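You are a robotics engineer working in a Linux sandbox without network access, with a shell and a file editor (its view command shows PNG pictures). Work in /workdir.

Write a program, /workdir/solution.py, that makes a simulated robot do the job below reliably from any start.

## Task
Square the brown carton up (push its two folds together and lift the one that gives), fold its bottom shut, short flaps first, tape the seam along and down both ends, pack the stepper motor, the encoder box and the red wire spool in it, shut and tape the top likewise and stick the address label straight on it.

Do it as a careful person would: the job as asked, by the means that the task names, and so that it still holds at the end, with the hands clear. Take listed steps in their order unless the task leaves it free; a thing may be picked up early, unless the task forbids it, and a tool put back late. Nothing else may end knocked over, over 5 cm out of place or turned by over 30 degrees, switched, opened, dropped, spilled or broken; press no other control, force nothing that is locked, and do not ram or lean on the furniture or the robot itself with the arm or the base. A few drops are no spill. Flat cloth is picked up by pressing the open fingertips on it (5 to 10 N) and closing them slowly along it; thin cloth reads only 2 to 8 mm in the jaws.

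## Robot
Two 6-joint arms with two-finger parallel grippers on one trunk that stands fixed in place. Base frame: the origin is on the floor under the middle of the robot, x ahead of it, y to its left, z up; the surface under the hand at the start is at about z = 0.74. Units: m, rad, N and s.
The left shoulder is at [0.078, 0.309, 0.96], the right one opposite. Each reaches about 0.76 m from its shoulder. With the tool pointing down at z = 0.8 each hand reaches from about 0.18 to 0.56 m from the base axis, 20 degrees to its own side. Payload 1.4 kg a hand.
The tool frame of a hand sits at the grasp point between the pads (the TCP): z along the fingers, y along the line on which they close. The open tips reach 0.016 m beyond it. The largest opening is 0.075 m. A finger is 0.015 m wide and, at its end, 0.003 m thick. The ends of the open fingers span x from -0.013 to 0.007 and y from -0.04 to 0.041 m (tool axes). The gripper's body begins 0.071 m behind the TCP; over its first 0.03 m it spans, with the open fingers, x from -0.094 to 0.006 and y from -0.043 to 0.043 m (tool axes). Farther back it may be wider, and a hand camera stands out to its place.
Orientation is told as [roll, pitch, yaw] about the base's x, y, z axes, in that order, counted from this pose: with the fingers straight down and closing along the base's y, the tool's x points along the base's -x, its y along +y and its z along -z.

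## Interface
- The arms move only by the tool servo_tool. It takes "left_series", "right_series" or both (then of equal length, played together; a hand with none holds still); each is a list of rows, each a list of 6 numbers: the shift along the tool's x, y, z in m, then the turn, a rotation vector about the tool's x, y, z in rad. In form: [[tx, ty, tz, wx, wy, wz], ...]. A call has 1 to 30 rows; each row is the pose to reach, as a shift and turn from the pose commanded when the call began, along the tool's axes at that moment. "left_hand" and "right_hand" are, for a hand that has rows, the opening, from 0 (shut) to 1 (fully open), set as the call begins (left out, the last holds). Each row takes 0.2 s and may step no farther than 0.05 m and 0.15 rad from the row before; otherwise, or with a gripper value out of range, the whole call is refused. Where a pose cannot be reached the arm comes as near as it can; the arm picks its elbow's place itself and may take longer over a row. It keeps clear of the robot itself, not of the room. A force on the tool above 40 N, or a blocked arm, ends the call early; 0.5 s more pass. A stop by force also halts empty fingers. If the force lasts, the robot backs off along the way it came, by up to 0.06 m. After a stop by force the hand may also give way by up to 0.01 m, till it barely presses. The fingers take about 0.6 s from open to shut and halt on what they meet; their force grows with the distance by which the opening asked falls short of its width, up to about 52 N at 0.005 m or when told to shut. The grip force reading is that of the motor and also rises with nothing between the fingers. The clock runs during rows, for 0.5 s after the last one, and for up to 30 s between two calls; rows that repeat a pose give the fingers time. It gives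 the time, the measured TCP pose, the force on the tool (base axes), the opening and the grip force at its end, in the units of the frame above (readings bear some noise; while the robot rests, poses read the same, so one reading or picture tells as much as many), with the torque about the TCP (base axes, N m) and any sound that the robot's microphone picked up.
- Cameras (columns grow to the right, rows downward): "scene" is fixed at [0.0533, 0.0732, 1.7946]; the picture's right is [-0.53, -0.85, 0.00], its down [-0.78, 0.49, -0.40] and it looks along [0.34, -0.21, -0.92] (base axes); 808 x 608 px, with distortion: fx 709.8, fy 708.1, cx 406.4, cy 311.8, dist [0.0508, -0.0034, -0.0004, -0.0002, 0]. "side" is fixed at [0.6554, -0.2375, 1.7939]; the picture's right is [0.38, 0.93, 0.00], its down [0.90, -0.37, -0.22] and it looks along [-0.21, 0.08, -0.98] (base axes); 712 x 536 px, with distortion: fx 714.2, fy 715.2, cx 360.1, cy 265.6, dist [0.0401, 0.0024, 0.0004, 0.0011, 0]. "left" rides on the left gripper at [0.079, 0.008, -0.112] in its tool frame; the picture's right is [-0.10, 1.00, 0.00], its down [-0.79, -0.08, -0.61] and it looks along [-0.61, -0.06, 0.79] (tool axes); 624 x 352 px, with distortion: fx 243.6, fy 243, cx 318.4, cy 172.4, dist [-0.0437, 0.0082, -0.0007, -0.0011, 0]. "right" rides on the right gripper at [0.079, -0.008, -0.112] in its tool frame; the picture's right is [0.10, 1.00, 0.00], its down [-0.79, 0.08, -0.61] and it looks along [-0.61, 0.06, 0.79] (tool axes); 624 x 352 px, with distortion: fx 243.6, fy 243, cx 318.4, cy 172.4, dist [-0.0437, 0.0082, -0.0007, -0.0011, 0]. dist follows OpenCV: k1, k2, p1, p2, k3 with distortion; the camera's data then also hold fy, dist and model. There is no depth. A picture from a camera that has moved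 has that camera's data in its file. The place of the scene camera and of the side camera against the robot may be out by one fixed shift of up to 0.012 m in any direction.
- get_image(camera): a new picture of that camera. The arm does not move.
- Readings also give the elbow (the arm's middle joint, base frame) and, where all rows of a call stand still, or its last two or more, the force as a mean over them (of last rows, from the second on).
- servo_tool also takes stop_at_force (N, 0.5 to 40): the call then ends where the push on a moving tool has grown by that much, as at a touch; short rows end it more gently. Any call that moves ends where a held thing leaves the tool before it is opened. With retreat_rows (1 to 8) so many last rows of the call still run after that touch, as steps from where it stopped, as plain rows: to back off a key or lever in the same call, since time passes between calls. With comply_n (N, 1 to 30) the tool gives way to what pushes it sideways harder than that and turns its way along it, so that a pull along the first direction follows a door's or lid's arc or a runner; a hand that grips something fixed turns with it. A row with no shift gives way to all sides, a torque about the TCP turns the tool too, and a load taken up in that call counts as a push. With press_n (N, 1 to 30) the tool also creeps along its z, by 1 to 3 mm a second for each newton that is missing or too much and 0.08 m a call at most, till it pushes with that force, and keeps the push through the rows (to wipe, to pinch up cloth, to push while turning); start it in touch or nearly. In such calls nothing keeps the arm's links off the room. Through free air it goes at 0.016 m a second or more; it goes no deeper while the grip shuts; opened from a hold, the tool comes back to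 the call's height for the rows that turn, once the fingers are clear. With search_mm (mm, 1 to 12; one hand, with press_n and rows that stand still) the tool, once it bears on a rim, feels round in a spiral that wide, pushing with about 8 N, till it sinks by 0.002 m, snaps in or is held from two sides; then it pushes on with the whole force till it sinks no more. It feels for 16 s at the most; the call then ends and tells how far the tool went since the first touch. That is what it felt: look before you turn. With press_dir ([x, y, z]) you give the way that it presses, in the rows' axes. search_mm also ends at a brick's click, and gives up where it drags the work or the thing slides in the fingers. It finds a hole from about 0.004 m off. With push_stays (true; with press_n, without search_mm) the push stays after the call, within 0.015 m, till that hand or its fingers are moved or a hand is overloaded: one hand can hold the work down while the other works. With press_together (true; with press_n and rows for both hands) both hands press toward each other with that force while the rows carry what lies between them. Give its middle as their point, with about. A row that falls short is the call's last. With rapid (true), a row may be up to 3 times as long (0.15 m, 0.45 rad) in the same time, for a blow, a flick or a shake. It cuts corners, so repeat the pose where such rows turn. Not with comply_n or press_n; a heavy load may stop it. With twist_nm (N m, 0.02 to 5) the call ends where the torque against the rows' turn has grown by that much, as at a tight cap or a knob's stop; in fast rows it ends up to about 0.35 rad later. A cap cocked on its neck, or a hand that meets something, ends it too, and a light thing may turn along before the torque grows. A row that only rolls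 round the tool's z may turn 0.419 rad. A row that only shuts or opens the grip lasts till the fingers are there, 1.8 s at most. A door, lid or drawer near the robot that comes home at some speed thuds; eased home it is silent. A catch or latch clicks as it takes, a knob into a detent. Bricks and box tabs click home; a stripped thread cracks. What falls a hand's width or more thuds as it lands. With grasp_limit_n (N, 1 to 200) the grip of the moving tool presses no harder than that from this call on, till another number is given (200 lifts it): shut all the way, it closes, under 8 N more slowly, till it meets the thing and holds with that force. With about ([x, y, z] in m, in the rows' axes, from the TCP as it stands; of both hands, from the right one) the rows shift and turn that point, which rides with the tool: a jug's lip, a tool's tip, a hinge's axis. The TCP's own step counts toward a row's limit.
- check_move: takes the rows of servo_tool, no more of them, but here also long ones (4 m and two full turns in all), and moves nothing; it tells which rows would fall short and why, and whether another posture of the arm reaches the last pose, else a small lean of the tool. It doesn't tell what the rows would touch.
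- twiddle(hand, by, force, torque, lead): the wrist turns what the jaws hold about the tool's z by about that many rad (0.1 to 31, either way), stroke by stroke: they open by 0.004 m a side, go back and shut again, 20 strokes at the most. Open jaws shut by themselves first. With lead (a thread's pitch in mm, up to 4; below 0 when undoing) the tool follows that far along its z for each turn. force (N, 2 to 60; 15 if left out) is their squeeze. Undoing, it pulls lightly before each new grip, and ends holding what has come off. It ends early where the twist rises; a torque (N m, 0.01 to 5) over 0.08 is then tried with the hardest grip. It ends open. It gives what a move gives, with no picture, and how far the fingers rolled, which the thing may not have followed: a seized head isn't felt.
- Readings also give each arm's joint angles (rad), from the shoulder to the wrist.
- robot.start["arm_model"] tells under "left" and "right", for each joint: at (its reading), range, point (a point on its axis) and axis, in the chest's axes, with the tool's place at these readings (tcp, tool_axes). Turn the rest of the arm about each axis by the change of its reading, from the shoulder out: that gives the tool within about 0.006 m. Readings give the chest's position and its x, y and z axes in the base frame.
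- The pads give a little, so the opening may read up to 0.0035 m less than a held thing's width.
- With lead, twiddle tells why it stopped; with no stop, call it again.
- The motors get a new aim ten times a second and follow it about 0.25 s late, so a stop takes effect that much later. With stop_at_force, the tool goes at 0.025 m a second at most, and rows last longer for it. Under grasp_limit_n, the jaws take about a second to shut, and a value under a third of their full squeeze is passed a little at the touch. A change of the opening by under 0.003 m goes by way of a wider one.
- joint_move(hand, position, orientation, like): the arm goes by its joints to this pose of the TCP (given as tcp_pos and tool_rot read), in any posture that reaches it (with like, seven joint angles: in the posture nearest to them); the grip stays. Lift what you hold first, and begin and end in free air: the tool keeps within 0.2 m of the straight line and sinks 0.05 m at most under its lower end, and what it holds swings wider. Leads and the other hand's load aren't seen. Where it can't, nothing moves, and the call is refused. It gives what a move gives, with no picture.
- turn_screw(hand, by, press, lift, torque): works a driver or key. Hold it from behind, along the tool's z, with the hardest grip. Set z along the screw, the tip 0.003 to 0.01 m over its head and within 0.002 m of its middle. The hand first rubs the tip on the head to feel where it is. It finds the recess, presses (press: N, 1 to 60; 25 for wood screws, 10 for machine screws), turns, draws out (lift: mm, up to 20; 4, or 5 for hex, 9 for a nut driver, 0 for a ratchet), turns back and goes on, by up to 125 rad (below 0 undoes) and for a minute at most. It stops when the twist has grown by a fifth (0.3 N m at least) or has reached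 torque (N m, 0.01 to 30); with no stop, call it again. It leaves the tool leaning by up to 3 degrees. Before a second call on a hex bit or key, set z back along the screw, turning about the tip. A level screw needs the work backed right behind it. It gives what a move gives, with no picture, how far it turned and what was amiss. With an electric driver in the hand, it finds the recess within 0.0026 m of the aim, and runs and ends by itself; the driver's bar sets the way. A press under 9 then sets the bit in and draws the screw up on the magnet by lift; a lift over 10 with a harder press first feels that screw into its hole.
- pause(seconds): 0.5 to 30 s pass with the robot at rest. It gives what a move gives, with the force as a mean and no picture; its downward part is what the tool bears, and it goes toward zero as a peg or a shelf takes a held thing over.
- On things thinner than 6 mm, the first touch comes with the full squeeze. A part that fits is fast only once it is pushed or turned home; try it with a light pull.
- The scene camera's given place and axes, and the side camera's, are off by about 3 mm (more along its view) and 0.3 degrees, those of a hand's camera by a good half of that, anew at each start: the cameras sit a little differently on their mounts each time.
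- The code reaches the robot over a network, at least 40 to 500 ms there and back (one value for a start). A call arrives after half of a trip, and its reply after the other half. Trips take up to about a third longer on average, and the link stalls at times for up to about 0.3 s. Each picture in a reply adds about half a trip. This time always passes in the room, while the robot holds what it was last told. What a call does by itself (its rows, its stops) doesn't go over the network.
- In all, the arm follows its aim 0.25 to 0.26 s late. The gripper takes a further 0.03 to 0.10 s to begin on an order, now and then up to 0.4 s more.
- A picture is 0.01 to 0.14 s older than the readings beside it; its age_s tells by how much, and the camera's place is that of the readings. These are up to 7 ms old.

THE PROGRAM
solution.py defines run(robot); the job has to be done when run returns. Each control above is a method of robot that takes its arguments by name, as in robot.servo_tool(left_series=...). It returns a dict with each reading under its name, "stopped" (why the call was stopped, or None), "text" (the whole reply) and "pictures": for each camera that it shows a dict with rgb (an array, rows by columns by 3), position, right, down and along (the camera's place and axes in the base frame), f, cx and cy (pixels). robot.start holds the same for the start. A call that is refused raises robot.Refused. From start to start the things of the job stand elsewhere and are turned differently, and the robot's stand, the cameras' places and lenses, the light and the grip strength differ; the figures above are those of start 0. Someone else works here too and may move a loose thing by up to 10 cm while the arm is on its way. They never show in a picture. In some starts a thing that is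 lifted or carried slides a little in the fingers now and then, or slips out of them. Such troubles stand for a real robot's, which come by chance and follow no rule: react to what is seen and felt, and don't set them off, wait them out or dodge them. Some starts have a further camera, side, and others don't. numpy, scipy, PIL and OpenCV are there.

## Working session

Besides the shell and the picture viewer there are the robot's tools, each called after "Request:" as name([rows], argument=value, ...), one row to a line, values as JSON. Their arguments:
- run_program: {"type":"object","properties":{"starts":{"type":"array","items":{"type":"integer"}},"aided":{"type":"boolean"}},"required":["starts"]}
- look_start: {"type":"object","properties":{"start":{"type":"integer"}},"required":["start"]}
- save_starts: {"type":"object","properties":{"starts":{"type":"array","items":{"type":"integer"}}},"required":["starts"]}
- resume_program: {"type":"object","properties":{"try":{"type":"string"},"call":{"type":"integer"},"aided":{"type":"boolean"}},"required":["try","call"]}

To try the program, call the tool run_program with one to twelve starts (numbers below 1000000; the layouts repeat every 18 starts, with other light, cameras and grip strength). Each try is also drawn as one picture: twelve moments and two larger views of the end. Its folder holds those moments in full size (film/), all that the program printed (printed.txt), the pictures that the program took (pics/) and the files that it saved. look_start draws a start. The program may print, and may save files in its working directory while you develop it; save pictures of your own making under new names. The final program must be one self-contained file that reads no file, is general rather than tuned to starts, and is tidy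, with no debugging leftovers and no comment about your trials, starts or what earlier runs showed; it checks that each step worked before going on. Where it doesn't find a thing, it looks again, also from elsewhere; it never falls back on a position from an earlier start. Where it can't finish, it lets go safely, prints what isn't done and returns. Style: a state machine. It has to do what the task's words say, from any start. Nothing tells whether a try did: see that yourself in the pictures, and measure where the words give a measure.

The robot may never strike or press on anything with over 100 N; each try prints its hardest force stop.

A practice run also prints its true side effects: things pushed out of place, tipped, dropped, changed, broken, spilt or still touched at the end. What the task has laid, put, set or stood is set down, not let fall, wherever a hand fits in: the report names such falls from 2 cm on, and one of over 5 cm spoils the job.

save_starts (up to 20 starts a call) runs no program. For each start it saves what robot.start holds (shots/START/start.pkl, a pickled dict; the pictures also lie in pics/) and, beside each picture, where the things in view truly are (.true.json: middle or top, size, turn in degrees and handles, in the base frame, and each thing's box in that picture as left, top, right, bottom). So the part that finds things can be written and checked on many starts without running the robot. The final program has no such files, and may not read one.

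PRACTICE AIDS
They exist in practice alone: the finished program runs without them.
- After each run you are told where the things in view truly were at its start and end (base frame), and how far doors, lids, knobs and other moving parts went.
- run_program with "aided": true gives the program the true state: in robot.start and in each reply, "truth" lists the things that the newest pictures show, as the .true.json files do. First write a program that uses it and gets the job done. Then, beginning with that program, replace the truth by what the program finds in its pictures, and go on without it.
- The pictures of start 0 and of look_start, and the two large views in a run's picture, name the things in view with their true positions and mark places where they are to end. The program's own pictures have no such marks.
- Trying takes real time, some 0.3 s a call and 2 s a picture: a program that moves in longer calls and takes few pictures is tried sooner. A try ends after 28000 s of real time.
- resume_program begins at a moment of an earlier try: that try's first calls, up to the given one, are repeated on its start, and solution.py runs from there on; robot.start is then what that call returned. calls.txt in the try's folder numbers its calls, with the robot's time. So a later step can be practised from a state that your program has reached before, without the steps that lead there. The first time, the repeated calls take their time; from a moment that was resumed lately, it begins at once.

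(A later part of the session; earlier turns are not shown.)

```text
truly, parts that move: brown carton back bottom flap turns from 90 (shut) to 0 (open) degrees: 0 at the start, 0 to 90.3 on the way, 90 at the end; brown carton front bottom flap turns from 90 (shut) to 0 (open) degrees: 0 at the start, 0 to 90.3 on the way, 90 at the end; brown carton left bottom flap turns from 90 (shut) to 0 (open) degrees: 0 at the start, 0 to 128.6 on the way, 89.7 at the end; brown carton back wall turns from 90 (shut) to 0 (open) degrees: 178 at the start, 45 to 178 on the way, 90.1 at the end; brown carton left wall turns from 90 (shut) to 0 (open) degrees: 2 at the start, 2 to 135 on the way, 89.9 at the end; brown carton back top flap turns from 90 (shut) to 0 (open) degrees: 0 at the start, -0.1 to 90.3 on the way, 89.9 at the end; brown carton front top flap turns from 90 (shut) to 0 (open) degrees: 0 at the start, -5 to 90.3 on the way, 90.2 at the end; brown carton left top flap turns from 90 (shut) to 0 (open) degrees: 0 at the start, -72.4 to 117.9 on the way, 89.9 at the end
fold_far: the near flap is not held flat
pack: the stepper motor is no longer where it was seen
pack: a move ended early: stopped in row 5 (right hand): the held thing left the tool; the commanded pose is now the measured one

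start 269: the program ran to its end; ended at 1468 s after 852 calls; force stops 0; side effects: none; picture: runs/066_start269/film.png
truly, at the start (base frame, m): brown carton middle [0.433, -0.271, 0.742], turned -92.0 degrees; stepper motor middle [0.468, -0.033, 0.77], turned 161.0 degrees; brown carton inside top [0.393, -0.269, 0.823], turned -92.0 degrees; encoder box middle [0.378, -0.033, 0.762], turned 1.0 degrees; red wire spool middle [0.334, -0.102, 0.759], turned -93.0 degrees; address label middle [0.565, 0.02, 0.815], turned -101.0 degrees; brown carton left bottom flap middle [0.352, -0.238, 0.748], turned to 0.0 degrees (shut 90.0, open 0.0); brown carton front bottom flap middle [0.347, -0.268, 0.742], turned to 0.0 degrees (shut 90.0, open 0.0); brown carton left wall middle [0.434, -0.241, 0.748], turned to 2.0 degrees (shut 90.0, open 0.0); brown carton back bottom flap middle [0.341, -0.428, 0.751], turned to 0.0 degrees (shut 90.0, open 0.0); brown carton right bottom flap middle [0.344, -0.458, 0.745], turned to -0.0 degrees (shut 90.0, open 0.0); brown carton back wall middle [0.427, -0.431, 0.751], turned to 178.0 degrees (shut 90.0, open 0.0); brown carton left top flap middle [0.516, -0.244, 0.748], turned to 0.0 degrees (shut 90.0, open 0.0); brown carton front top flap middle [0.519, -0.274, 0.742], turned to 0.0 degrees (shut 90.0, open 0.0); brown carton right wall middle [0.426, -0.461, 0.745], turned to 2.0 degrees (shut 90.0, open 0.0); brown carton back top flap middle [0.514, -0.434, 0.751], turned to 0.0 degrees (shut 90.0, open 0.0)
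truly, at the end (base frame, m): brown carton middle [0.499, -0.104, 0.787], turned -54.0 degrees; stepper motor middle [0.383, -0.099, 0.777], turned -55.0 degrees; brown carton inside top [0.432, -0.152, 0.748], turned -54.0 degrees; encoder box middle [0.464, -0.213, 0.77], turned -45.0 degrees; red wire spool middle [0.422, -0.159, 0.762], turned -6.0 degrees; address label middle [0.448, -0.118, 0.835], turned -145.0 degrees; red tape gun middle [0.453, -0.661, 0.769], turned 11.0 degrees; brown carton back wall middle [0.37, -0.206, 0.787], turned to 92.4 degrees (shut 90.0, open 0.0); brown carton back top flap middle [0.403, -0.182, 0.833], turned to 90.0 degrees (shut 90.0, open 0.0); brown carton right top flap middle [0.475, -0.213, 0.829], turned to 90.0 degrees (shut 90.0, open 0.0); brown carton right wall middle [0.5, -0.246, 0.787], turned to 87.6 degrees (shut 90.0, open 0.0); brown carton back bottom flap middle [0.403, -0.182, 0.742], turned to 90.0 degrees (shut 90.0, open 0.0); brown carton front top flap middle [0.466, -0.128, 0.833], turned to 90.2 degrees (shut 90.0, open 0.0); brown carton left top flap middle [0.394, -0.096, 0.829], turned to 90.0 degrees (shut 90.0, open 0.0)
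truly, parts that move: brown carton left bottom flap turns from 90 (shut) to 0 (open) degrees: 0 at the start, 0 to 129.8 on the way, 89.7 at the end; brown carton front bottom flap turns from 90 (shut) to 0 (open) degrees: 0 at the start, 0 to 90.3 on the way, 90 at the end; brown carton left wall turns from 90 (shut) to 0 (open) degrees: 2 at the start, 2 to 135 on the way, 87.6 at the end; brown carton back bottom flap turns from 90 (shut) to 0 (open) degrees: 0 at the start, 0 to 90.3 on the way, 90 at the end; brown carton right bottom flap turns from 90 (shut) to 0 (open) degrees: -0 at the start, -0.1 to 136.1 on the way, 89.7 at the end; brown carton back wall turns from 90 (shut) to 0 (open) degrees: 178 at the start, 45 to 178 on the way, 92.4 at the end; brown carton left top flap turns from 90 (shut) to 0 (open) degrees: 0 at the start, -72.3 to 117.6 on the way, 90 at the end; brown carton front top flap turns from 90 (shut) to 0 (open) degrees: 0 at the start, -3 to 90.3 on the way, 90.2 at the end
make_room: a move ended early: out of reach

start 270: the program ran to its end; ended at 1107 s after 489 calls; force stops 0; side effects: none; picture: runs/066_start270/film.png
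truly, at the start (base frame, m): brown carton middle [0.403, -0.182, 0.742], turned -102.0 degrees; stepper motor middle [0.262, 0.188, 0.77], turned -16.0 degrees; brown carton inside top [0.364, -0.174, 0.823], turned -102.0 degrees; encoder box middle [0.319, 0.038, 0.762], turned -28.0 degrees; red wire spool middle [0.429, 0.018, 0.759], turned 152.0 degrees; address label middle [0.541, 0.103, 0.815], turned -97.0 degrees; brown carton left bottom flap middle [0.328, -0.136, 0.748], turned to 0.0 degrees (shut 90.0, open 0.0); brown carton front bottom flap middle [0.318, -0.164, 0.742], turned to 0.0 degrees (shut 90.0, open 0.0); brown carton left wall middle [0.409, -0.152, 0.748], turned to 2.0 degrees (shut 90.0, open 0.0); brown carton back bottom flap middle [0.286, -0.321, 0.751], turned to 0.0 degrees (shut 90.0, open 0.0); brown carton back wall middle [0.371, -0.338, 0.751], turned to 178.0 degrees (shut 90.0, open 0.0); brown carton left top flap middle [0.49, -0.169, 0.748], turned to 0.0 degrees (shut 90.0, open 0.0); brown carton front top flap middle [0.487, -0.199, 0.742], turned to 0.0 degrees (shut 90.0, open 0.0); brown carton right bottom flap middle [0.284, -0.351, 0.745], turned to -0.0 degrees (shut 90.0, open 0.0); brown carton right wall middle [0.365, -0.368, 0.745], turned to 2.0 degrees (shut 90.0, open 0.0); brown carton back top flap middle [0.455, -0.356, 0.751], turned to 0.0 degrees (shut 90.0, open 0.0)
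truly, at the end (base frame, m): brown carton middle [0.504, -0.115, 0.787], turned -55.0 degrees; stepper motor middle [0.399, -0.099, 0.777], turned 25.0 degrees; brown carton inside top [0.437, -0.162, 0.748], turned -55.0 degrees; encoder box middle [0.467, -0.214, 0.77], turned 135.0 degrees; red wire spool middle [0.431, -0.147, 0.765], turned 8.0 degrees; address label middle [0.451, -0.124, 0.835], turned -146.0 degrees; red tape gun middle [0.448, -0.569, 0.769], turned 13.0 degrees; brown carton back wall middle [0.37, -0.21, 0.787], turned to 90.2 degrees (shut 90.0, open 0.0); brown carton back top flap middle [0.404, -0.187, 0.833], turned to 89.9 degrees (shut 90.0, open 0.0); brown carton right top flap middle [0.478, -0.221, 0.829], turned to 89.9 degrees (shut 90.0, open 0.0); brown carton right wall middle [0.502, -0.254, 0.787], turned to 89.8 degrees (shut 90.0, open 0.0); brown carton back bottom flap middle [0.404, -0.187, 0.742], turned to 90.0 degrees (shut 90.0, open 0.0); brown carton front top flap middle [0.471, -0.139, 0.833], turned to 90.2 degrees (shut 90.0, open 0.0); brown carton left top flap middle [0.396, -0.105, 0.829], turned to 90.0 degrees (shut 90.0, open 0.0)
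truly, parts that move: brown carton left bottom flap turns from 90 (shut) to 0 (open) degrees: 0 at the start, 0 to 129.1 on the way, 89.7 at the end; brown carton front bottom flap turns from 90 (shut) to 0 (open) degrees: 0 at the start, 0 to 90.3 on the way, 90 at the end; brown carton left wall turns from 90 (shut) to 0 (open) degrees: 2 at the start, 2 to 135 on the way, 89.8 at the end; brown carton back bottom flap turns from 90 (shut) to 0 (open) degrees: 0 at the start, 0 to 90.3 on the way, 90 at the end; brown carton back wall turns from 90 (shut) to 0 (open) degrees: 178 at the start, 45 to 178 on the way, 90.2 at the end; brown carton left top flap turns from 90 (shut) to 0 (open) degrees: 0 at the start, -72.3 to 116.4 on the way, 90 at the end; brown carton front top flap turns from 90 (shut) to 0 (open) degrees: 0 at the start, -2.8 to 90.3 on the way, 90.2 at the end; brown carton right bottom flap turns from 90 (shut) to 0 (open) degrees: -0 at the start, -0 to 135.4 on the way, 89.7 at the end

start 271: the program ran to its end; ended at 1045 s after 518 calls; force stops 0; side effects: none; picture: runs/066_start271/film.png
truly, at the start (base frame, m): brown carton middle [0.359, -0.122, 0.742], turned -81.0 degrees; stepper motor middle [0.3, 0.215, 0.77], turned -160.0 degrees; brown carton inside top [0.32, -0.128, 0.823], turned -81.0 degrees; encoder box middle [0.247, 0.125, 0.762], turned 59.0 degrees; red wire spool middle [0.359, 0.117, 0.759], turned -27.0 degrees; address label middle [0.51, 0.14, 0.815], turned -104.0 degrees; brown carton left bottom flap middle [0.273, -0.105, 0.748], turned to 0.0 degrees (shut 90.0, open 0.0); brown carton front bottom flap middle [0.274, -0.135, 0.742], turned to 0.0 degrees (shut 90.0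, open 0.0); brown carton left wall middle [0.354, -0.092, 0.748], turned to 2.0 degrees (shut 90.0, open 0.0); brown carton left top flap middle [0.436, -0.08, 0.748], turned to 0.0 degrees (shut 90.0, open 0.0); brown carton back bottom flap middle [0.298, -0.293, 0.751], turned to 0.0 degrees (shut 90.0, open 0.0); brown carton front top flap middle [0.444, -0.109, 0.742], turned to 0.0 degrees (shut 90.0, open 0.0); brown carton back wall middle [0.383, -0.28, 0.751], turned to 178.0 degrees (shut 90.0, open 0.0); brown carton right bottom flap middle [0.307, -0.323, 0.745], turned to -0.0 degrees (shut 90.0, open 0.0); label feeder middle [0.545, 0.131, 0.777], turned -104.0 degrees; brown carton right wall middle [0.388, -0.31, 0.745], turned to 2.0 degrees (shut 90.0, open 0.0)
truly, at the end (base frame, m): brown carton middle [0.456, -0.117, 0.787], turned -61.0 degrees; stepper motor middle [0.34, -0.11, 0.777], turned -62.0 degrees; brown carton inside top [0.384, -0.157, 0.748], turned -61.0 degrees; encoder box middle [0.409, -0.221, 0.77], turned -52.0 degrees; red wire spool middle [0.366, -0.155, 0.765], turned 146.0 degrees; address label middle [0.406, -0.121, 0.835], turned -151.0 degrees; red tape gun middle [0.399, -0.517, 0.769], turned 13.0 degrees; brown carton right top flap middle [0.419, -0.223, 0.829], turned to 89.9 degrees (shut 90.0, open 0.0); brown carton right wall middle [0.44, -0.258, 0.787], turned to 87.6 degrees (shut 90.0, open 0.0); brown carton back wall middle [0.316, -0.203, 0.787], turned to 92.4 degrees (shut 90.0, open 0.0); brown carton back top flap middle [0.351, -0.183, 0.833], turned to 90.0 degrees (shut 90.0, open 0.0); brown carton back bottom flap middle [0.351, -0.183, 0.742], turned to 90.0 degrees (shut 90.0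, open 0.0); brown carton front top flap middle [0.42, -0.137, 0.833], turned to 90.2 degrees (shut 90.0, open 0.0); brown carton left top flap middle [0.352, -0.097, 0.829], turned to 89.9 degrees (shut 90.0, open 0.0)
truly, parts that move: brown carton left bottom flap turns from 90 (shut) to 0 (open) degrees: 0 at the start, 0 to 128.2 on the way, 89.7 at the end; brown carton front bottom flap turns from 90 (shut) to 0 (open) degrees: 0 at the start, 0 to 90.3 on the way, 90 at the end; brown carton left wall turns from 90 (shut) to 0 (open) degrees: 2 at the start, 2 to 135 on the way, 87.6 at the end; brown carton left top flap turns from 90 (shut) to 0 (open) degrees: 0 at the start, -75.2 to 113.1 on the way, 89.9 at the end; brown carton back bottom flap turns from 90 (shut) to 0 (open) degrees: 0 at the start, 0 to 90.3 on the way, 90 at the end; brown carton front top flap turns from 90 (shut) to 0 (open) degrees: 0 at the start, -2.6 to 90.3 on the way, 90.2 at the end; brown carton back wall turns from 90 (shut) to 0 (open) degrees: 178 at the start, 45 to 178 on the way, 92.4 at the end; brown carton right bottom flap turns from 90 (shut) to 0 (open) degrees: -0 at the start, -0 to 143.1 on the way, 89.7 at the end

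start 272: the program ran to its end; ended at 1100 s after 508 calls; force stops 0; side effects: none; picture: runs/066_start272/film.png
truly, at the start (base frame, m): brown carton middle [0.335, -0.204, 0.742], turned -84.0 degrees; stepper motor middle [0.481, 0.156, 0.77], turned -58.0 degrees; brown carton inside top [0.296, -0.208, 0.823], turned -84.0 degrees; encoder box middle [0.371, 0.098, 0.762], turned -42.0 degrees; red wire spool middle [0.31, -0.034, 0.759], turned -121.0 degrees; address label middle [0.55, 0.029, 0.815], turned -95.0 degrees; brown carton left wall middle [0.332, -0.174, 0.748], turned to 2.0 degrees (shut 90.0, open 0.0); brown carton left bottom flap middle [0.25, -0.183, 0.748], turned to 0.0 degrees (shut 90.0, open 0.0); brown carton front bottom flap middle [0.249, -0.213, 0.742], turned to 0.0 degrees (shut 90.0, open 0.0); brown carton back wall middle [0.353, -0.363, 0.751], turned to 178.0 degrees (shut 90.0, open 0.0); brown carton back bottom flap middle [0.267, -0.372, 0.751], turned to 0.0 degrees (shut 90.0, open 0.0); brown carton left top flap middle [0.414, -0.165, 0.748], turned to 0.0 degrees (shut 90.0, open 0.0); brown carton front top flap middle [0.421, -0.194, 0.742], turned to 0.0 degrees (shut 90.0, open 0.0); brown carton back top flap middle [0.439, -0.353, 0.751], turned to 0.0 degrees (shut 90.0, open 0.0); red tape gun middle [0.444, -0.561, 0.769], turned 10.0 degrees
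truly, at the end (base frame, m): brown carton middle [0.494, -0.107, 0.787], turned -53.0 degrees; stepper motor middle [0.391, -0.099, 0.777], turned 26.0 degrees; brown carton inside top [0.428, -0.155, 0.748], turned -53.0 degrees; encoder box middle [0.461, -0.214, 0.77], turned -44.0 degrees; red wire spool middle [0.424, -0.15, 0.764], turned -47.0 degrees; address label middle [0.442, -0.118, 0.835], turned -144.0 degrees; red tape gun middle [0.443, -0.566, 0.769], turned 16.0 degrees; brown carton back wall middle [0.366, -0.209, 0.787], turned to 92.4 degrees (shut 90.0, open 0.0); brown carton back top flap middle [0.399, -0.185, 0.833], turned to 89.9 degrees (shut 90.0, open 0.0); brown carton right top flap middle [0.471, -0.216, 0.829], turned to 90.0 degrees (shut 90.0, open 0.0); brown carton right wall middle [0.496, -0.248, 0.787], turned to 87.6 degrees (shut 90.0, open 0.0); brown carton back bottom flap middle [0.399, -0.185, 0.742], turned to 90.0 degrees (shut 90.0, open 0.0); brown carton front top flap middle [0.461, -0.131, 0.833], turned to 90.2 degrees (shut 90.0, open 0.0); brown carton left top flap middle [0.389, -0.1, 0.829], turned to 90.0 degrees (shut 90.0, open 0.0)
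truly, parts that move: brown carton left wall turns from 90 (shut) to 0 (open) degrees: 2 at the start, 2 to 135 on the way, 87.6 at the end; brown carton left bottom flap turns from 90 (shut) to 0 (open) degrees: 0 at the start, 0 to 129.1 on the way, 89.7 at the end; brown carton front bottom flap turns from 90 (shut) to 0 (open) degrees: 0 at the start, 0 to 90.3 on the way, 90 at the end; brown carton back wall turns from 90 (shut) to 0 (open) degrees: 178 at the start, 45 to 178 on the way, 92.4 at the end; brown carton back bottom flap turns from 90 (shut) to 0 (open) degrees: 0 at the start, 0 to 90.3 on the way, 90 at the end; brown carton left top flap turns from 90 (shut) to 0 (open) degrees: 0 at the start, -70.5 to 114.8 on the way, 90 at the end; brown carton front top flap turns from 90 (shut) to 0 (open) degrees: 0 at the start, -2.5 to 90.3 on the way, 90.2 at the end; brown carton back top flap turns from 90 (shut) to 0 (open) degrees: 0 at the start, 0 to 90.3 on the way, 89.9 at the end
make_room: the encoder box was not gripped

start 273: the program ran to its end; ended at 927 s after 459 calls; force stops 0; side effects: none; picture: runs/066_start273/film.png
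truly, at the start (base frame, m): brown carton middle [0.387, -0.095, 0.742], turned -64.0 degrees; stepper motor middle [0.44, 0.177, 0.77], turned -176.0 degrees; brown carton inside top [0.351, -0.113, 0.823], turned -64.0 degrees; encoder box middle [0.278, 0.195, 0.762], turned -15.0 degrees; red wire spool middle [0.344, 0.103, 0.759], turned -45.0 degrees; address label middle [0.588, 0.142, 0.815], turned -116.0 degrees; brown carton left bottom flap middle [0.299, -0.105, 0.748], turned to 0.0 degrees (shut 90.0, open 0.0); brown carton left wall middle [0.373, -0.068, 0.748], turned to 2.0 degrees (shut 90.0, open 0.0); brown carton front bottom flap middle [0.309, -0.133, 0.742], turned to 0.0 degrees (shut 90.0, open 0.0); brown carton left top flap middle [0.447, -0.032, 0.748], turned to 0.0 degrees (shut 90.0, open 0.0); brown carton front top flap middle [0.464, -0.057, 0.742], turned to 0.0 degrees (shut 90.0, open 0.0); brown carton back bottom flap middle [0.38, -0.277, 0.751], turned to 0.0 degrees (shut 90.0, open 0.0); brown carton back wall middle [0.457, -0.239, 0.751], turned to 178.0 degrees (shut 90.0, open 0.0); brown carton right bottom flap middle [0.397, -0.302, 0.745], turned to -0.0 degrees (shut 90.0, open 0.0); brown carton right wall middle [0.471, -0.266, 0.745], turned to 2.0 degrees (shut 90.0, open 0.0); brown carton back top flap middle [0.535, -0.2, 0.751], turned to 0.0 degrees (shut 90.0, open 0.0)
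truly, at the end (base frame, m): brown carton middle [0.498, -0.108, 0.787], turned -55.0 degrees; stepper motor middle [0.389, -0.099, 0.777], turned -154.0 degrees; brown carton inside top [0.431, -0.155, 0.748], turned -55.0 degrees; encoder box middle [0.458, -0.21, 0.77], turned 135.0 degrees; red wire spool middle [0.427, -0.147, 0.765], turned 78.0 degrees; address label middle [0.448, -0.118, 0.835], turned -146.0 degrees; red tape gun middle [0.451, -0.517, 0.769], turned 18.0 degrees; brown carton back wall middle [0.368, -0.208, 0.787], turned to 92.4 degrees (shut 90.0, open 0.0); brown carton back top flap middle [0.401, -0.185, 0.833], turned to 90.0 degrees (shut 90.0, open 0.0); brown carton right top flap middle [0.473, -0.217, 0.829], turned to 89.9 degrees (shut 90.0, open 0.0); brown carton right wall middle [0.498, -0.25, 0.787], turned to 87.6 degrees (shut 90.0, open 0.0); brown carton back bottom flap middle [0.401, -0.185, 0.742], turned to 90.0 degrees (shut 90.0, open 0.0); brown carton front top flap middle [0.465, -0.132, 0.833], turned to 90.2 degrees (shut 90.0, open 0.0); brown carton left top flap middle [0.393, -0.099, 0.829], turned to 89.9 degrees (shut 90.0, open 0.0)
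truly, parts that move: brown carton left bottom flap turns from 90 (shut) to 0 (open) degrees: 0 at the start, 0 to 134 on the way, 89.7 at the end; brown carton left wall turns from 90 (shut) to 0 (open) degrees: 2 at the start, 2 to 135 on the way, 87.6 at the end; brown carton front bottom flap turns from 90 (shut) to 0 (open) degrees: 0 at the start, 0 to 90.3 on the way, 90 at the end; brown carton left top flap turns from 90 (shut) to 0 (open) degrees: 0 at the start, -76.8 to 116.4 on the way, 89.9 at the end; brown carton front top flap turns from 90 (shut) to 0 (open) degrees: 0 at the start, -3.5 to 90.3 on the way, 90.2 at the end; brown carton back bottom flap turns from 90 (shut) to 0 (open) degrees: 0 at the start, 0 to 90.3 on the way, 90 at the end; brown carton back wall turns from 90 (shut) to 0 (open) degrees: 178 at the start, 45 to 178 on the way, 92.4 at the end; brown carton right bottom flap turns from 90 (shut) to 0 (open) degrees: -0 at the start, -0 to 139.9 on the way, 89.7 at the end

start 274: the program ran to its end; ended at 968 s after 497 calls; force stops 0; side effects: none; picture: runs/066_start274/film.png
truly, at the start (base frame, m): brown carton middle [0.503, -0.122, 0.742], turned -71.0 degrees; stepper motor middle [0.682, -0.048, 0.77], turned -71.0 degrees; brown carton inside top [0.466, -0.136, 0.823], turned -71.0 degrees; encoder box middle [0.506, 0.149, 0.762], turned 149.0 degrees; red wire spool middle [0.405, 0.048, 0.759], turned 105.0 degrees; address label middle [0.664, 0.167, 0.815], turned -70.0 degrees; brown carton left bottom flap middle [0.416, -0.121, 0.748], turned to 0.0 degrees (shut 90.0, open 0.0); brown carton front bottom flap middle [0.422, -0.151, 0.742], turned to 0.0 degrees (shut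 90.0, open 0.0); brown carton left wall middle [0.493, -0.094, 0.748], turned to 2.0 degrees (shut 90.0, open 0.0); brown carton back bottom flap middle [0.475, -0.302, 0.751], turned to 0.0 degrees (shut 90.0, open 0.0); brown carton left top flap middle [0.571, -0.067, 0.748], turned to 0.0 degrees (shut 90.0, open 0.0); brown carton right bottom flap middle [0.489, -0.329, 0.745], turned to -0.0 degrees (shut 90.0, open 0.0); brown carton front top flap middle [0.585, -0.094, 0.742], turned to 0.0 degrees (shut 90.0, open 0.0); brown carton back wall middle [0.557, -0.273, 0.751], turned to 178.0 degrees (shut 90.0, open 0.0); brown carton right wall middle [0.567, -0.302, 0.745], turned to 2.0 degrees (shut 90.0, open 0.0); brown carton back top flap middle [0.638, -0.245, 0.751], turned to 0.0 degrees (shut 90.0, open 0.0)
truly, at the end (base frame, m): brown carton middle [0.498, -0.109, 0.787], turned -57.0 degrees; stepper motor middle [0.389, -0.094, 0.777], turned 22.0 degrees; brown carton inside top [0.43, -0.154, 0.748], turned -57.0 degrees; encoder box middle [0.464, -0.217, 0.77], turned 133.0 degrees; red wire spool middle [0.426, -0.149, 0.764], turned -108.0 degrees; address label middle [0.447, -0.114, 0.835], turned -147.0 degrees; brown carton back wall middle [0.366, -0.205, 0.787], turned to 92.4 degrees (shut 90.0, open 0.0); brown carton back top flap middle [0.399, -0.182, 0.833], turned to 89.9 degrees (shut 90.0, open 0.0); red tape gun middle [0.553, -0.513, 0.769], turned 28.0 degrees; brown carton right top flap middle [0.47, -0.217, 0.829], turned to 89.8 degrees (shut 90.0, open 0.0); brown carton right wall middle [0.494, -0.25, 0.787], turned to 87.6 degrees (shut 90.0, open 0.0); brown carton back bottom flap middle [0.399, -0.182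, 0.742], turned to 90.0 degrees (shut 90.0, open 0.0); brown carton front top flap middle [0.465, -0.132, 0.833], turned to 90.1 degrees (shut 90.0, open 0.0)
truly, parts that move: brown carton left bottom flap turns from 90 (shut) to 0 (open) degrees: 0 at the start, 0 to 131.3 on the way, 89.7 at the end; brown carton front bottom flap turns from 90 (shut) to 0 (open) degrees: 0 at the start, 0 to 90.3 on the way, 90 at the end; brown carton left wall turns from 90 (shut) to 0 (open) degrees: 2 at the start, 2 to 135 on the way, 87.6 at the end; brown carton back bottom flap turns from 90 (shut) to 0 (open) degrees: 0 at the start, -1.2 to 90.3 on the way, 90 at the end; brown carton left top flap turns from 90 (shut) to 0 (open) degrees: 0 at the start, -74.8 to 117.6 on the way, 89.8 at the end; brown carton right bottom flap turns from 90 (shut) to 0 (open) degrees: -0 at the start, -0 to 137.4 on the way, 89.7 at the end; brown carton front top flap turns from 90 (shut) to 0 (open) degrees: 0 at the start, -3.2 to 90.3 on the way, 90.1 at the end; brown carton back wall turns from 90 (shut) to 0 (open) degrees: 178 at the start, 45 to 178 on the way, 92.4 at the end
```

```bash
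cd /workdir && cmp solution.py old/final_065.py && echo same && python3 tools/tapes.py 066 a 263 264 265 266 267 268; python3 tools/tapes.py 066 b 269 270 271 272 273 274; cat tools/tapes.py; cat tools/last.py
```

```text
same
263 [(237, 281), (469, 510)]
264 [(187, 232), (422, 464)]
265 [(228, 273), (442, 487), (500, 542)]
266 [(234, 278), (437, 482)]
267 [(201, 245), (403, 445)]
268 [(266, 310), (515, 557)]
269 [(605, 648), (817, 860)]
270 [(221, 266), (447, 491)]
271 [(230, 274), (475, 517)]
272 [(241, 286), (466, 510)]
273 [(187, 232), (411, 455)]
274 [(229, 276), (452, 496)]
import cv2,sys,numpy as np,glob
run=sys.argv[1]; ims=[]
for s in sys.argv[3:]:
    fs=sorted(glob.glob('runs/%s_start%s/pics/*.png'%(run,s))); n=[int(f.split('/')[-1][:3]) for f in fs]
    ks=[k for k in range(1,len(fs)) if n[k]-n[k-1]>=36 and 'left' in fs[k-1] and 'left' in fs[k] and n[k]>150]
    print(s,[(n[k-1],n[k]) for k in ks])
    for k in ks:
        for f in fs[k:k+2]:
            i=cv2.imread(f)[:250,130:510].astype(np.float32); i=np.uint8(np.clip(i*125/i.mean(),0,255))
            ims.append(cv2.putText(i.copy(),s+' '+f.split('/')[-1][:5],(5,20),0,.6,(0,255,255),2))
ims+=[ims[0]*0]*(-len(ims)%4)
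cv2.imwrite('v/%s.png'%sys.argv[2],np.vstack([np.hstack(ims[i:i+4]) for i in range(0,len(ims),4)]))
import cv2,sys,numpy as np,glob
run=sys.argv[1]; ims=[]
for s in sys.argv[2:]:
    fs=sorted(glob.glob('runs/%s_start%s/pics/*.png'%(run,s))); k=max(i for i,f in enumerate(fs) if 'left' in f)
    for f in fs[k:k+2]:
        i=cv2.imread(f)[:250,110:530].astype(np.float32); i=np.uint8(np.clip(i*125/i.mean(),0,255))
        ims.append(cv2.putText(i.copy(),s,(5,24),0,.8,(0,255,255),2))
ims+=[ims[0]*0]*(-len(ims)%4)
cv2.imwrite('v/b.png',np.vstack([np.hstack(ims[i:i+4]) for i in range(0,len(ims),4)]))
```

View /workdir/v/a.png

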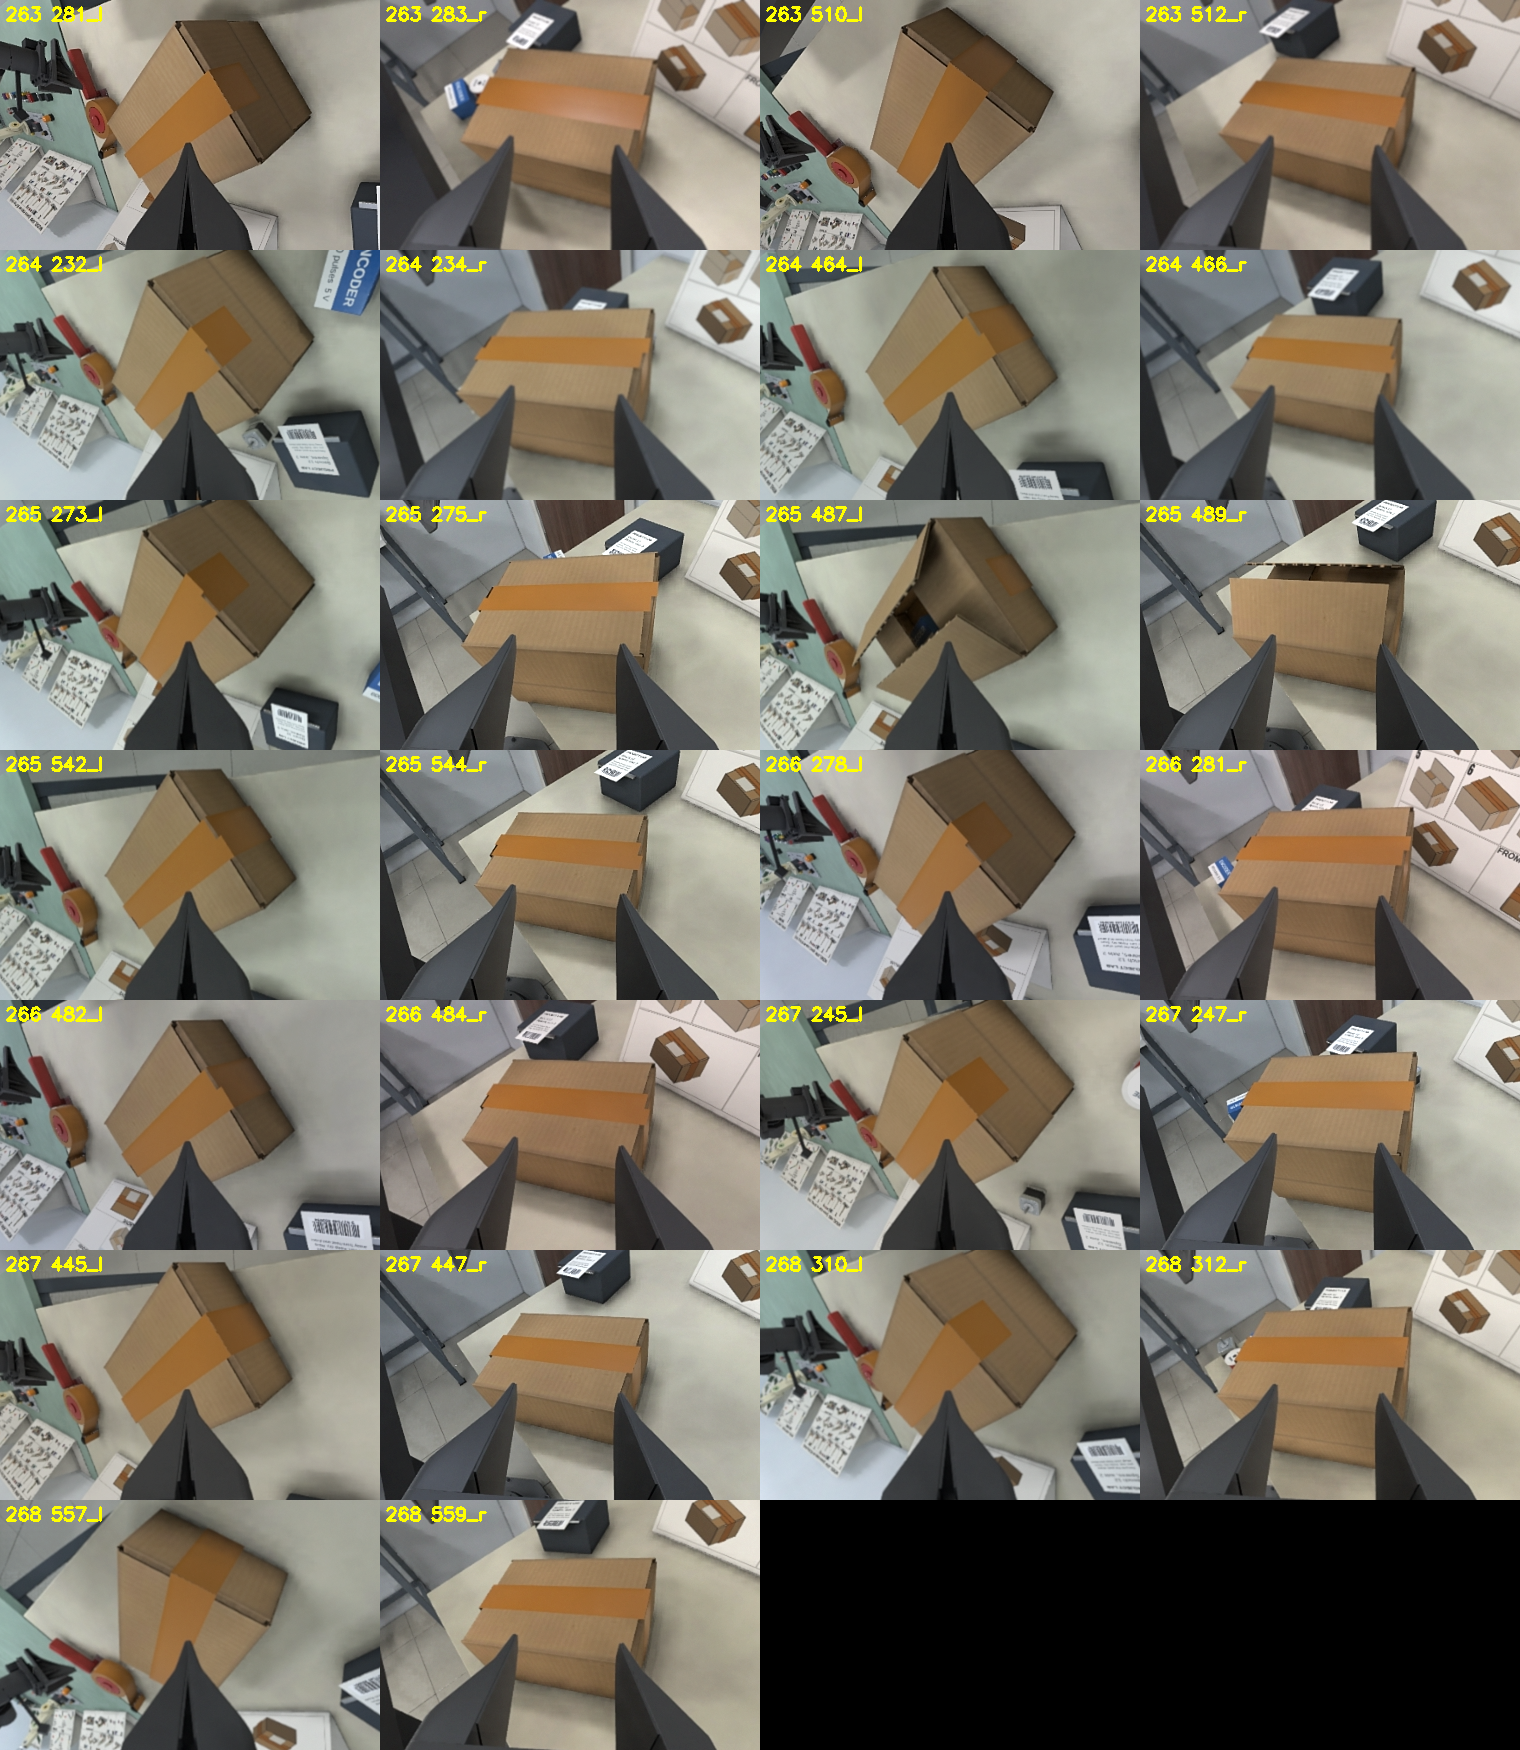

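View /workdir/v/b.png

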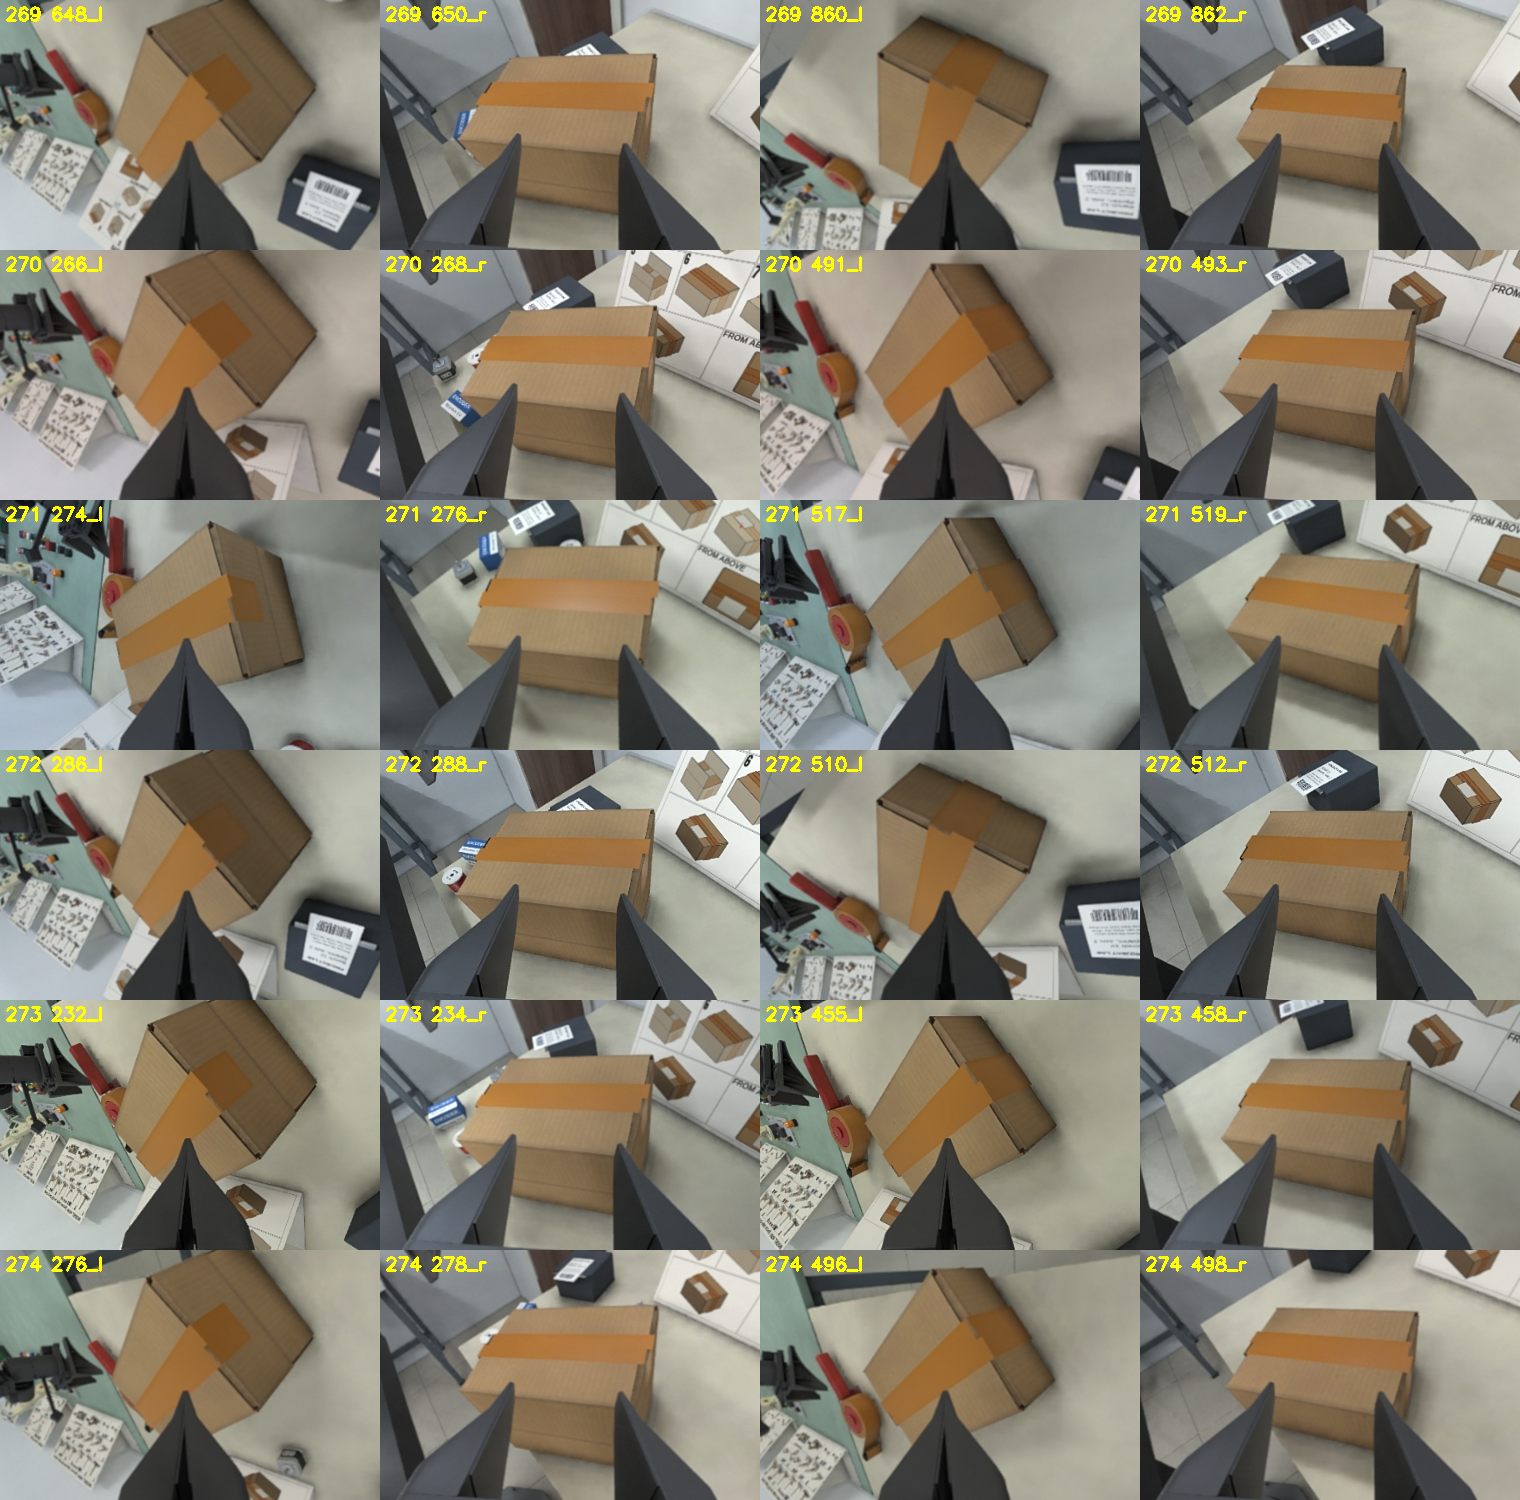

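```bash
cd /workdir && cat > tools/far.py <<'E'
import cv2,sys,numpy as np,glob
run=sys.argv[1]; ims=[]
for s in sys.argv[2:]:
    fs=sorted(glob.glob('runs/%s_start%s/pics/*.png'%(run,s))); n=[int(f.split('/')[-1][:3]) for f in fs]
    ks=[k for k in range(1,len(fs)) if n[k]-n[k-1]>=36 and 'left' in fs[k-1] and 'left' in fs[k] and n[k]>150]
    for k in (ks[0],ks[-1]):
        f=fs[k+1]
        i=cv2.imread(f)[45:205,345:445].astype(np.float32); i=np.uint8(np.clip(i*135/i.mean(),0,255))
        h=cv2.cvtColor(i,cv2.COLOR_BGR2HSV).astype(np.float32); h[...,1]=np.clip(h[...,1]*1.3,0,255); i=cv2.cvtColor(np.uint8(h),cv2.COLOR_HSV2BGR)
        i=cv2.resize(i,None,fx=2.4,fy=2.4,interpolation=cv2.INTER_CUBIC)
        ims.append(cv2.putText(i.copy(),s+' '+f.split('/')[-1][:5],(5,20),0,.6,(0,255,255),2))
cv2.imwrite('v/a.png',np.vstack([np.hstack(ims[i:i+6]) for i in range(0,len(ims),6)]))
E
python3 tools/far.py 066 $(seq 263 274); python3 tools/last.py 066 $(seq 263 274); echo; cat runs/066_start269/printed.txt | cut -c1-200 | head -40; ls runs/066_start269 runs/066_start269/film; ls runs/066_start269/pics | tr '\n' ' ' | sed 's/.png//g' | cut -c1-3500
```

```text
make_room: a move ended early: out of reach
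runs/066_start269:
calls.txt
film
film.png
pics
printed.txt
solution.py

runs/066_start269/film:
00_0s.png
01_48s.png
02_97s.png
03_139s.png
04_220s.png
05_344s.png
06_529s.png
07_687s.png
08_859s.png
09_1004s.png
10_1241s.png
11_1468s.png
000_left.json 000_left 000_right.json 000_right 000_scene.json 000_scene 000_side.json 000_side 004_right.json 004_right 006_right.json 006_right 009_right.json 009_right 012_right.json 012_right 014_scene.json 014_scene 015_side.json 015_side 017_left.json 017_left 020_left.json 020_left 022_left.json 022_left 025_left.json 025_left 027_left.json 027_left 030_left.json 030_left 049_left.json 049_left 051_left.json 051_left 054_left.json 054_left 073_left.json 073_left 075_left.json 075_left 078_left.json 078_left 100_left.json 100_left 102_right.json 102_right 113_left.json 113_left 115_right.json 115_right 127_left.json 127_left 129_right.json 129_right 140_left.json 140_left 142_right.json 142_right 161_left.json 161_left 163_right.json 163_right 182_left.json 182_left 184_right.json 184_right 203_left.json 203_left 205_right.json 205_right 216_left.json 216_left 218_right.json 218_right 237_left.json 237_left 239_right.json 239_right 258_left.json 258_left 260_right.json 260_right 271_left.json 271_left 273_right.json 273_right 291_left.json 291_left 293_right.json 293_right 311_left.json 311_left 313_right.json 313_right 324_left.json 324_left 326_right.json 326_right 344_left.json 344_left 346_right.json 346_right 364_left.json 364_left 366_right.json 366_right 377_left.json 377_left 379_right.json 379_right 397_left.json 397_left 399_right.json 399_right 417_left.json 417_left 419_right.json 419_right 437_left.json 437_left 439_right.json 439_right 448_left.json 448_left 450_right.json 450_right 468_left.json 468_left 470_right.json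 470_right 488_left.json 488_left 490_right.json 490_right 508_left.json 508_left 510_right.json 510_right 524_left.json 524_left 527_right.json 527_right 535_left.json 535_left 537_right.json 537_right 545_left.json 545_left 547_right.json 547_right 556_left.json 556_left 558_right.json 558_right 575_right.json 575_right 581_left.json 581_left 583_right.json 583_right 591_left.json 591_left 594_right.json 594_right 596_right.json 596_right 605_left.json 605_left 648_left.json 648_left 650_right.json 650_right 658_left.json 658_left 660_right.json 660_right 668_left.json 668_left 670_right.json 670_right 672_left.json 672_left 675_right.json 675_right 682_left.json 682_left 684_right.json 684_right 686_left.json 686_left 688_left.json 688_left 691_right.json 691_right 707_left.json 707_left 709_left.json 709_left 712_right.json 712_right 727_left.json 727_left 729_left.json 729_left 733_right.json 733_right 754_left.json 754_left 756_right.json 756_right 773_right.json 773_right 779_left.json 779_left 781_right.json 781_right 789_left.json 789_left 791_right.json 791_right 793_left.json 793_left 795_right.json 795_right 804_left.json 804_left 806_right.json 806_right 808_right.json 808_right 817_left.json 817_left 860_left.json 860_left 862_right.json 862_right 864_left.json 864_left 866_right.json 866_right 869_left.json 869_left 880_right.json 880_right 893_left.json 893_left 895_right.json 895_right 908_left.json 908_left 910_right.json 910_right 912_left.json 912_left 914_right.json 914_right 
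```

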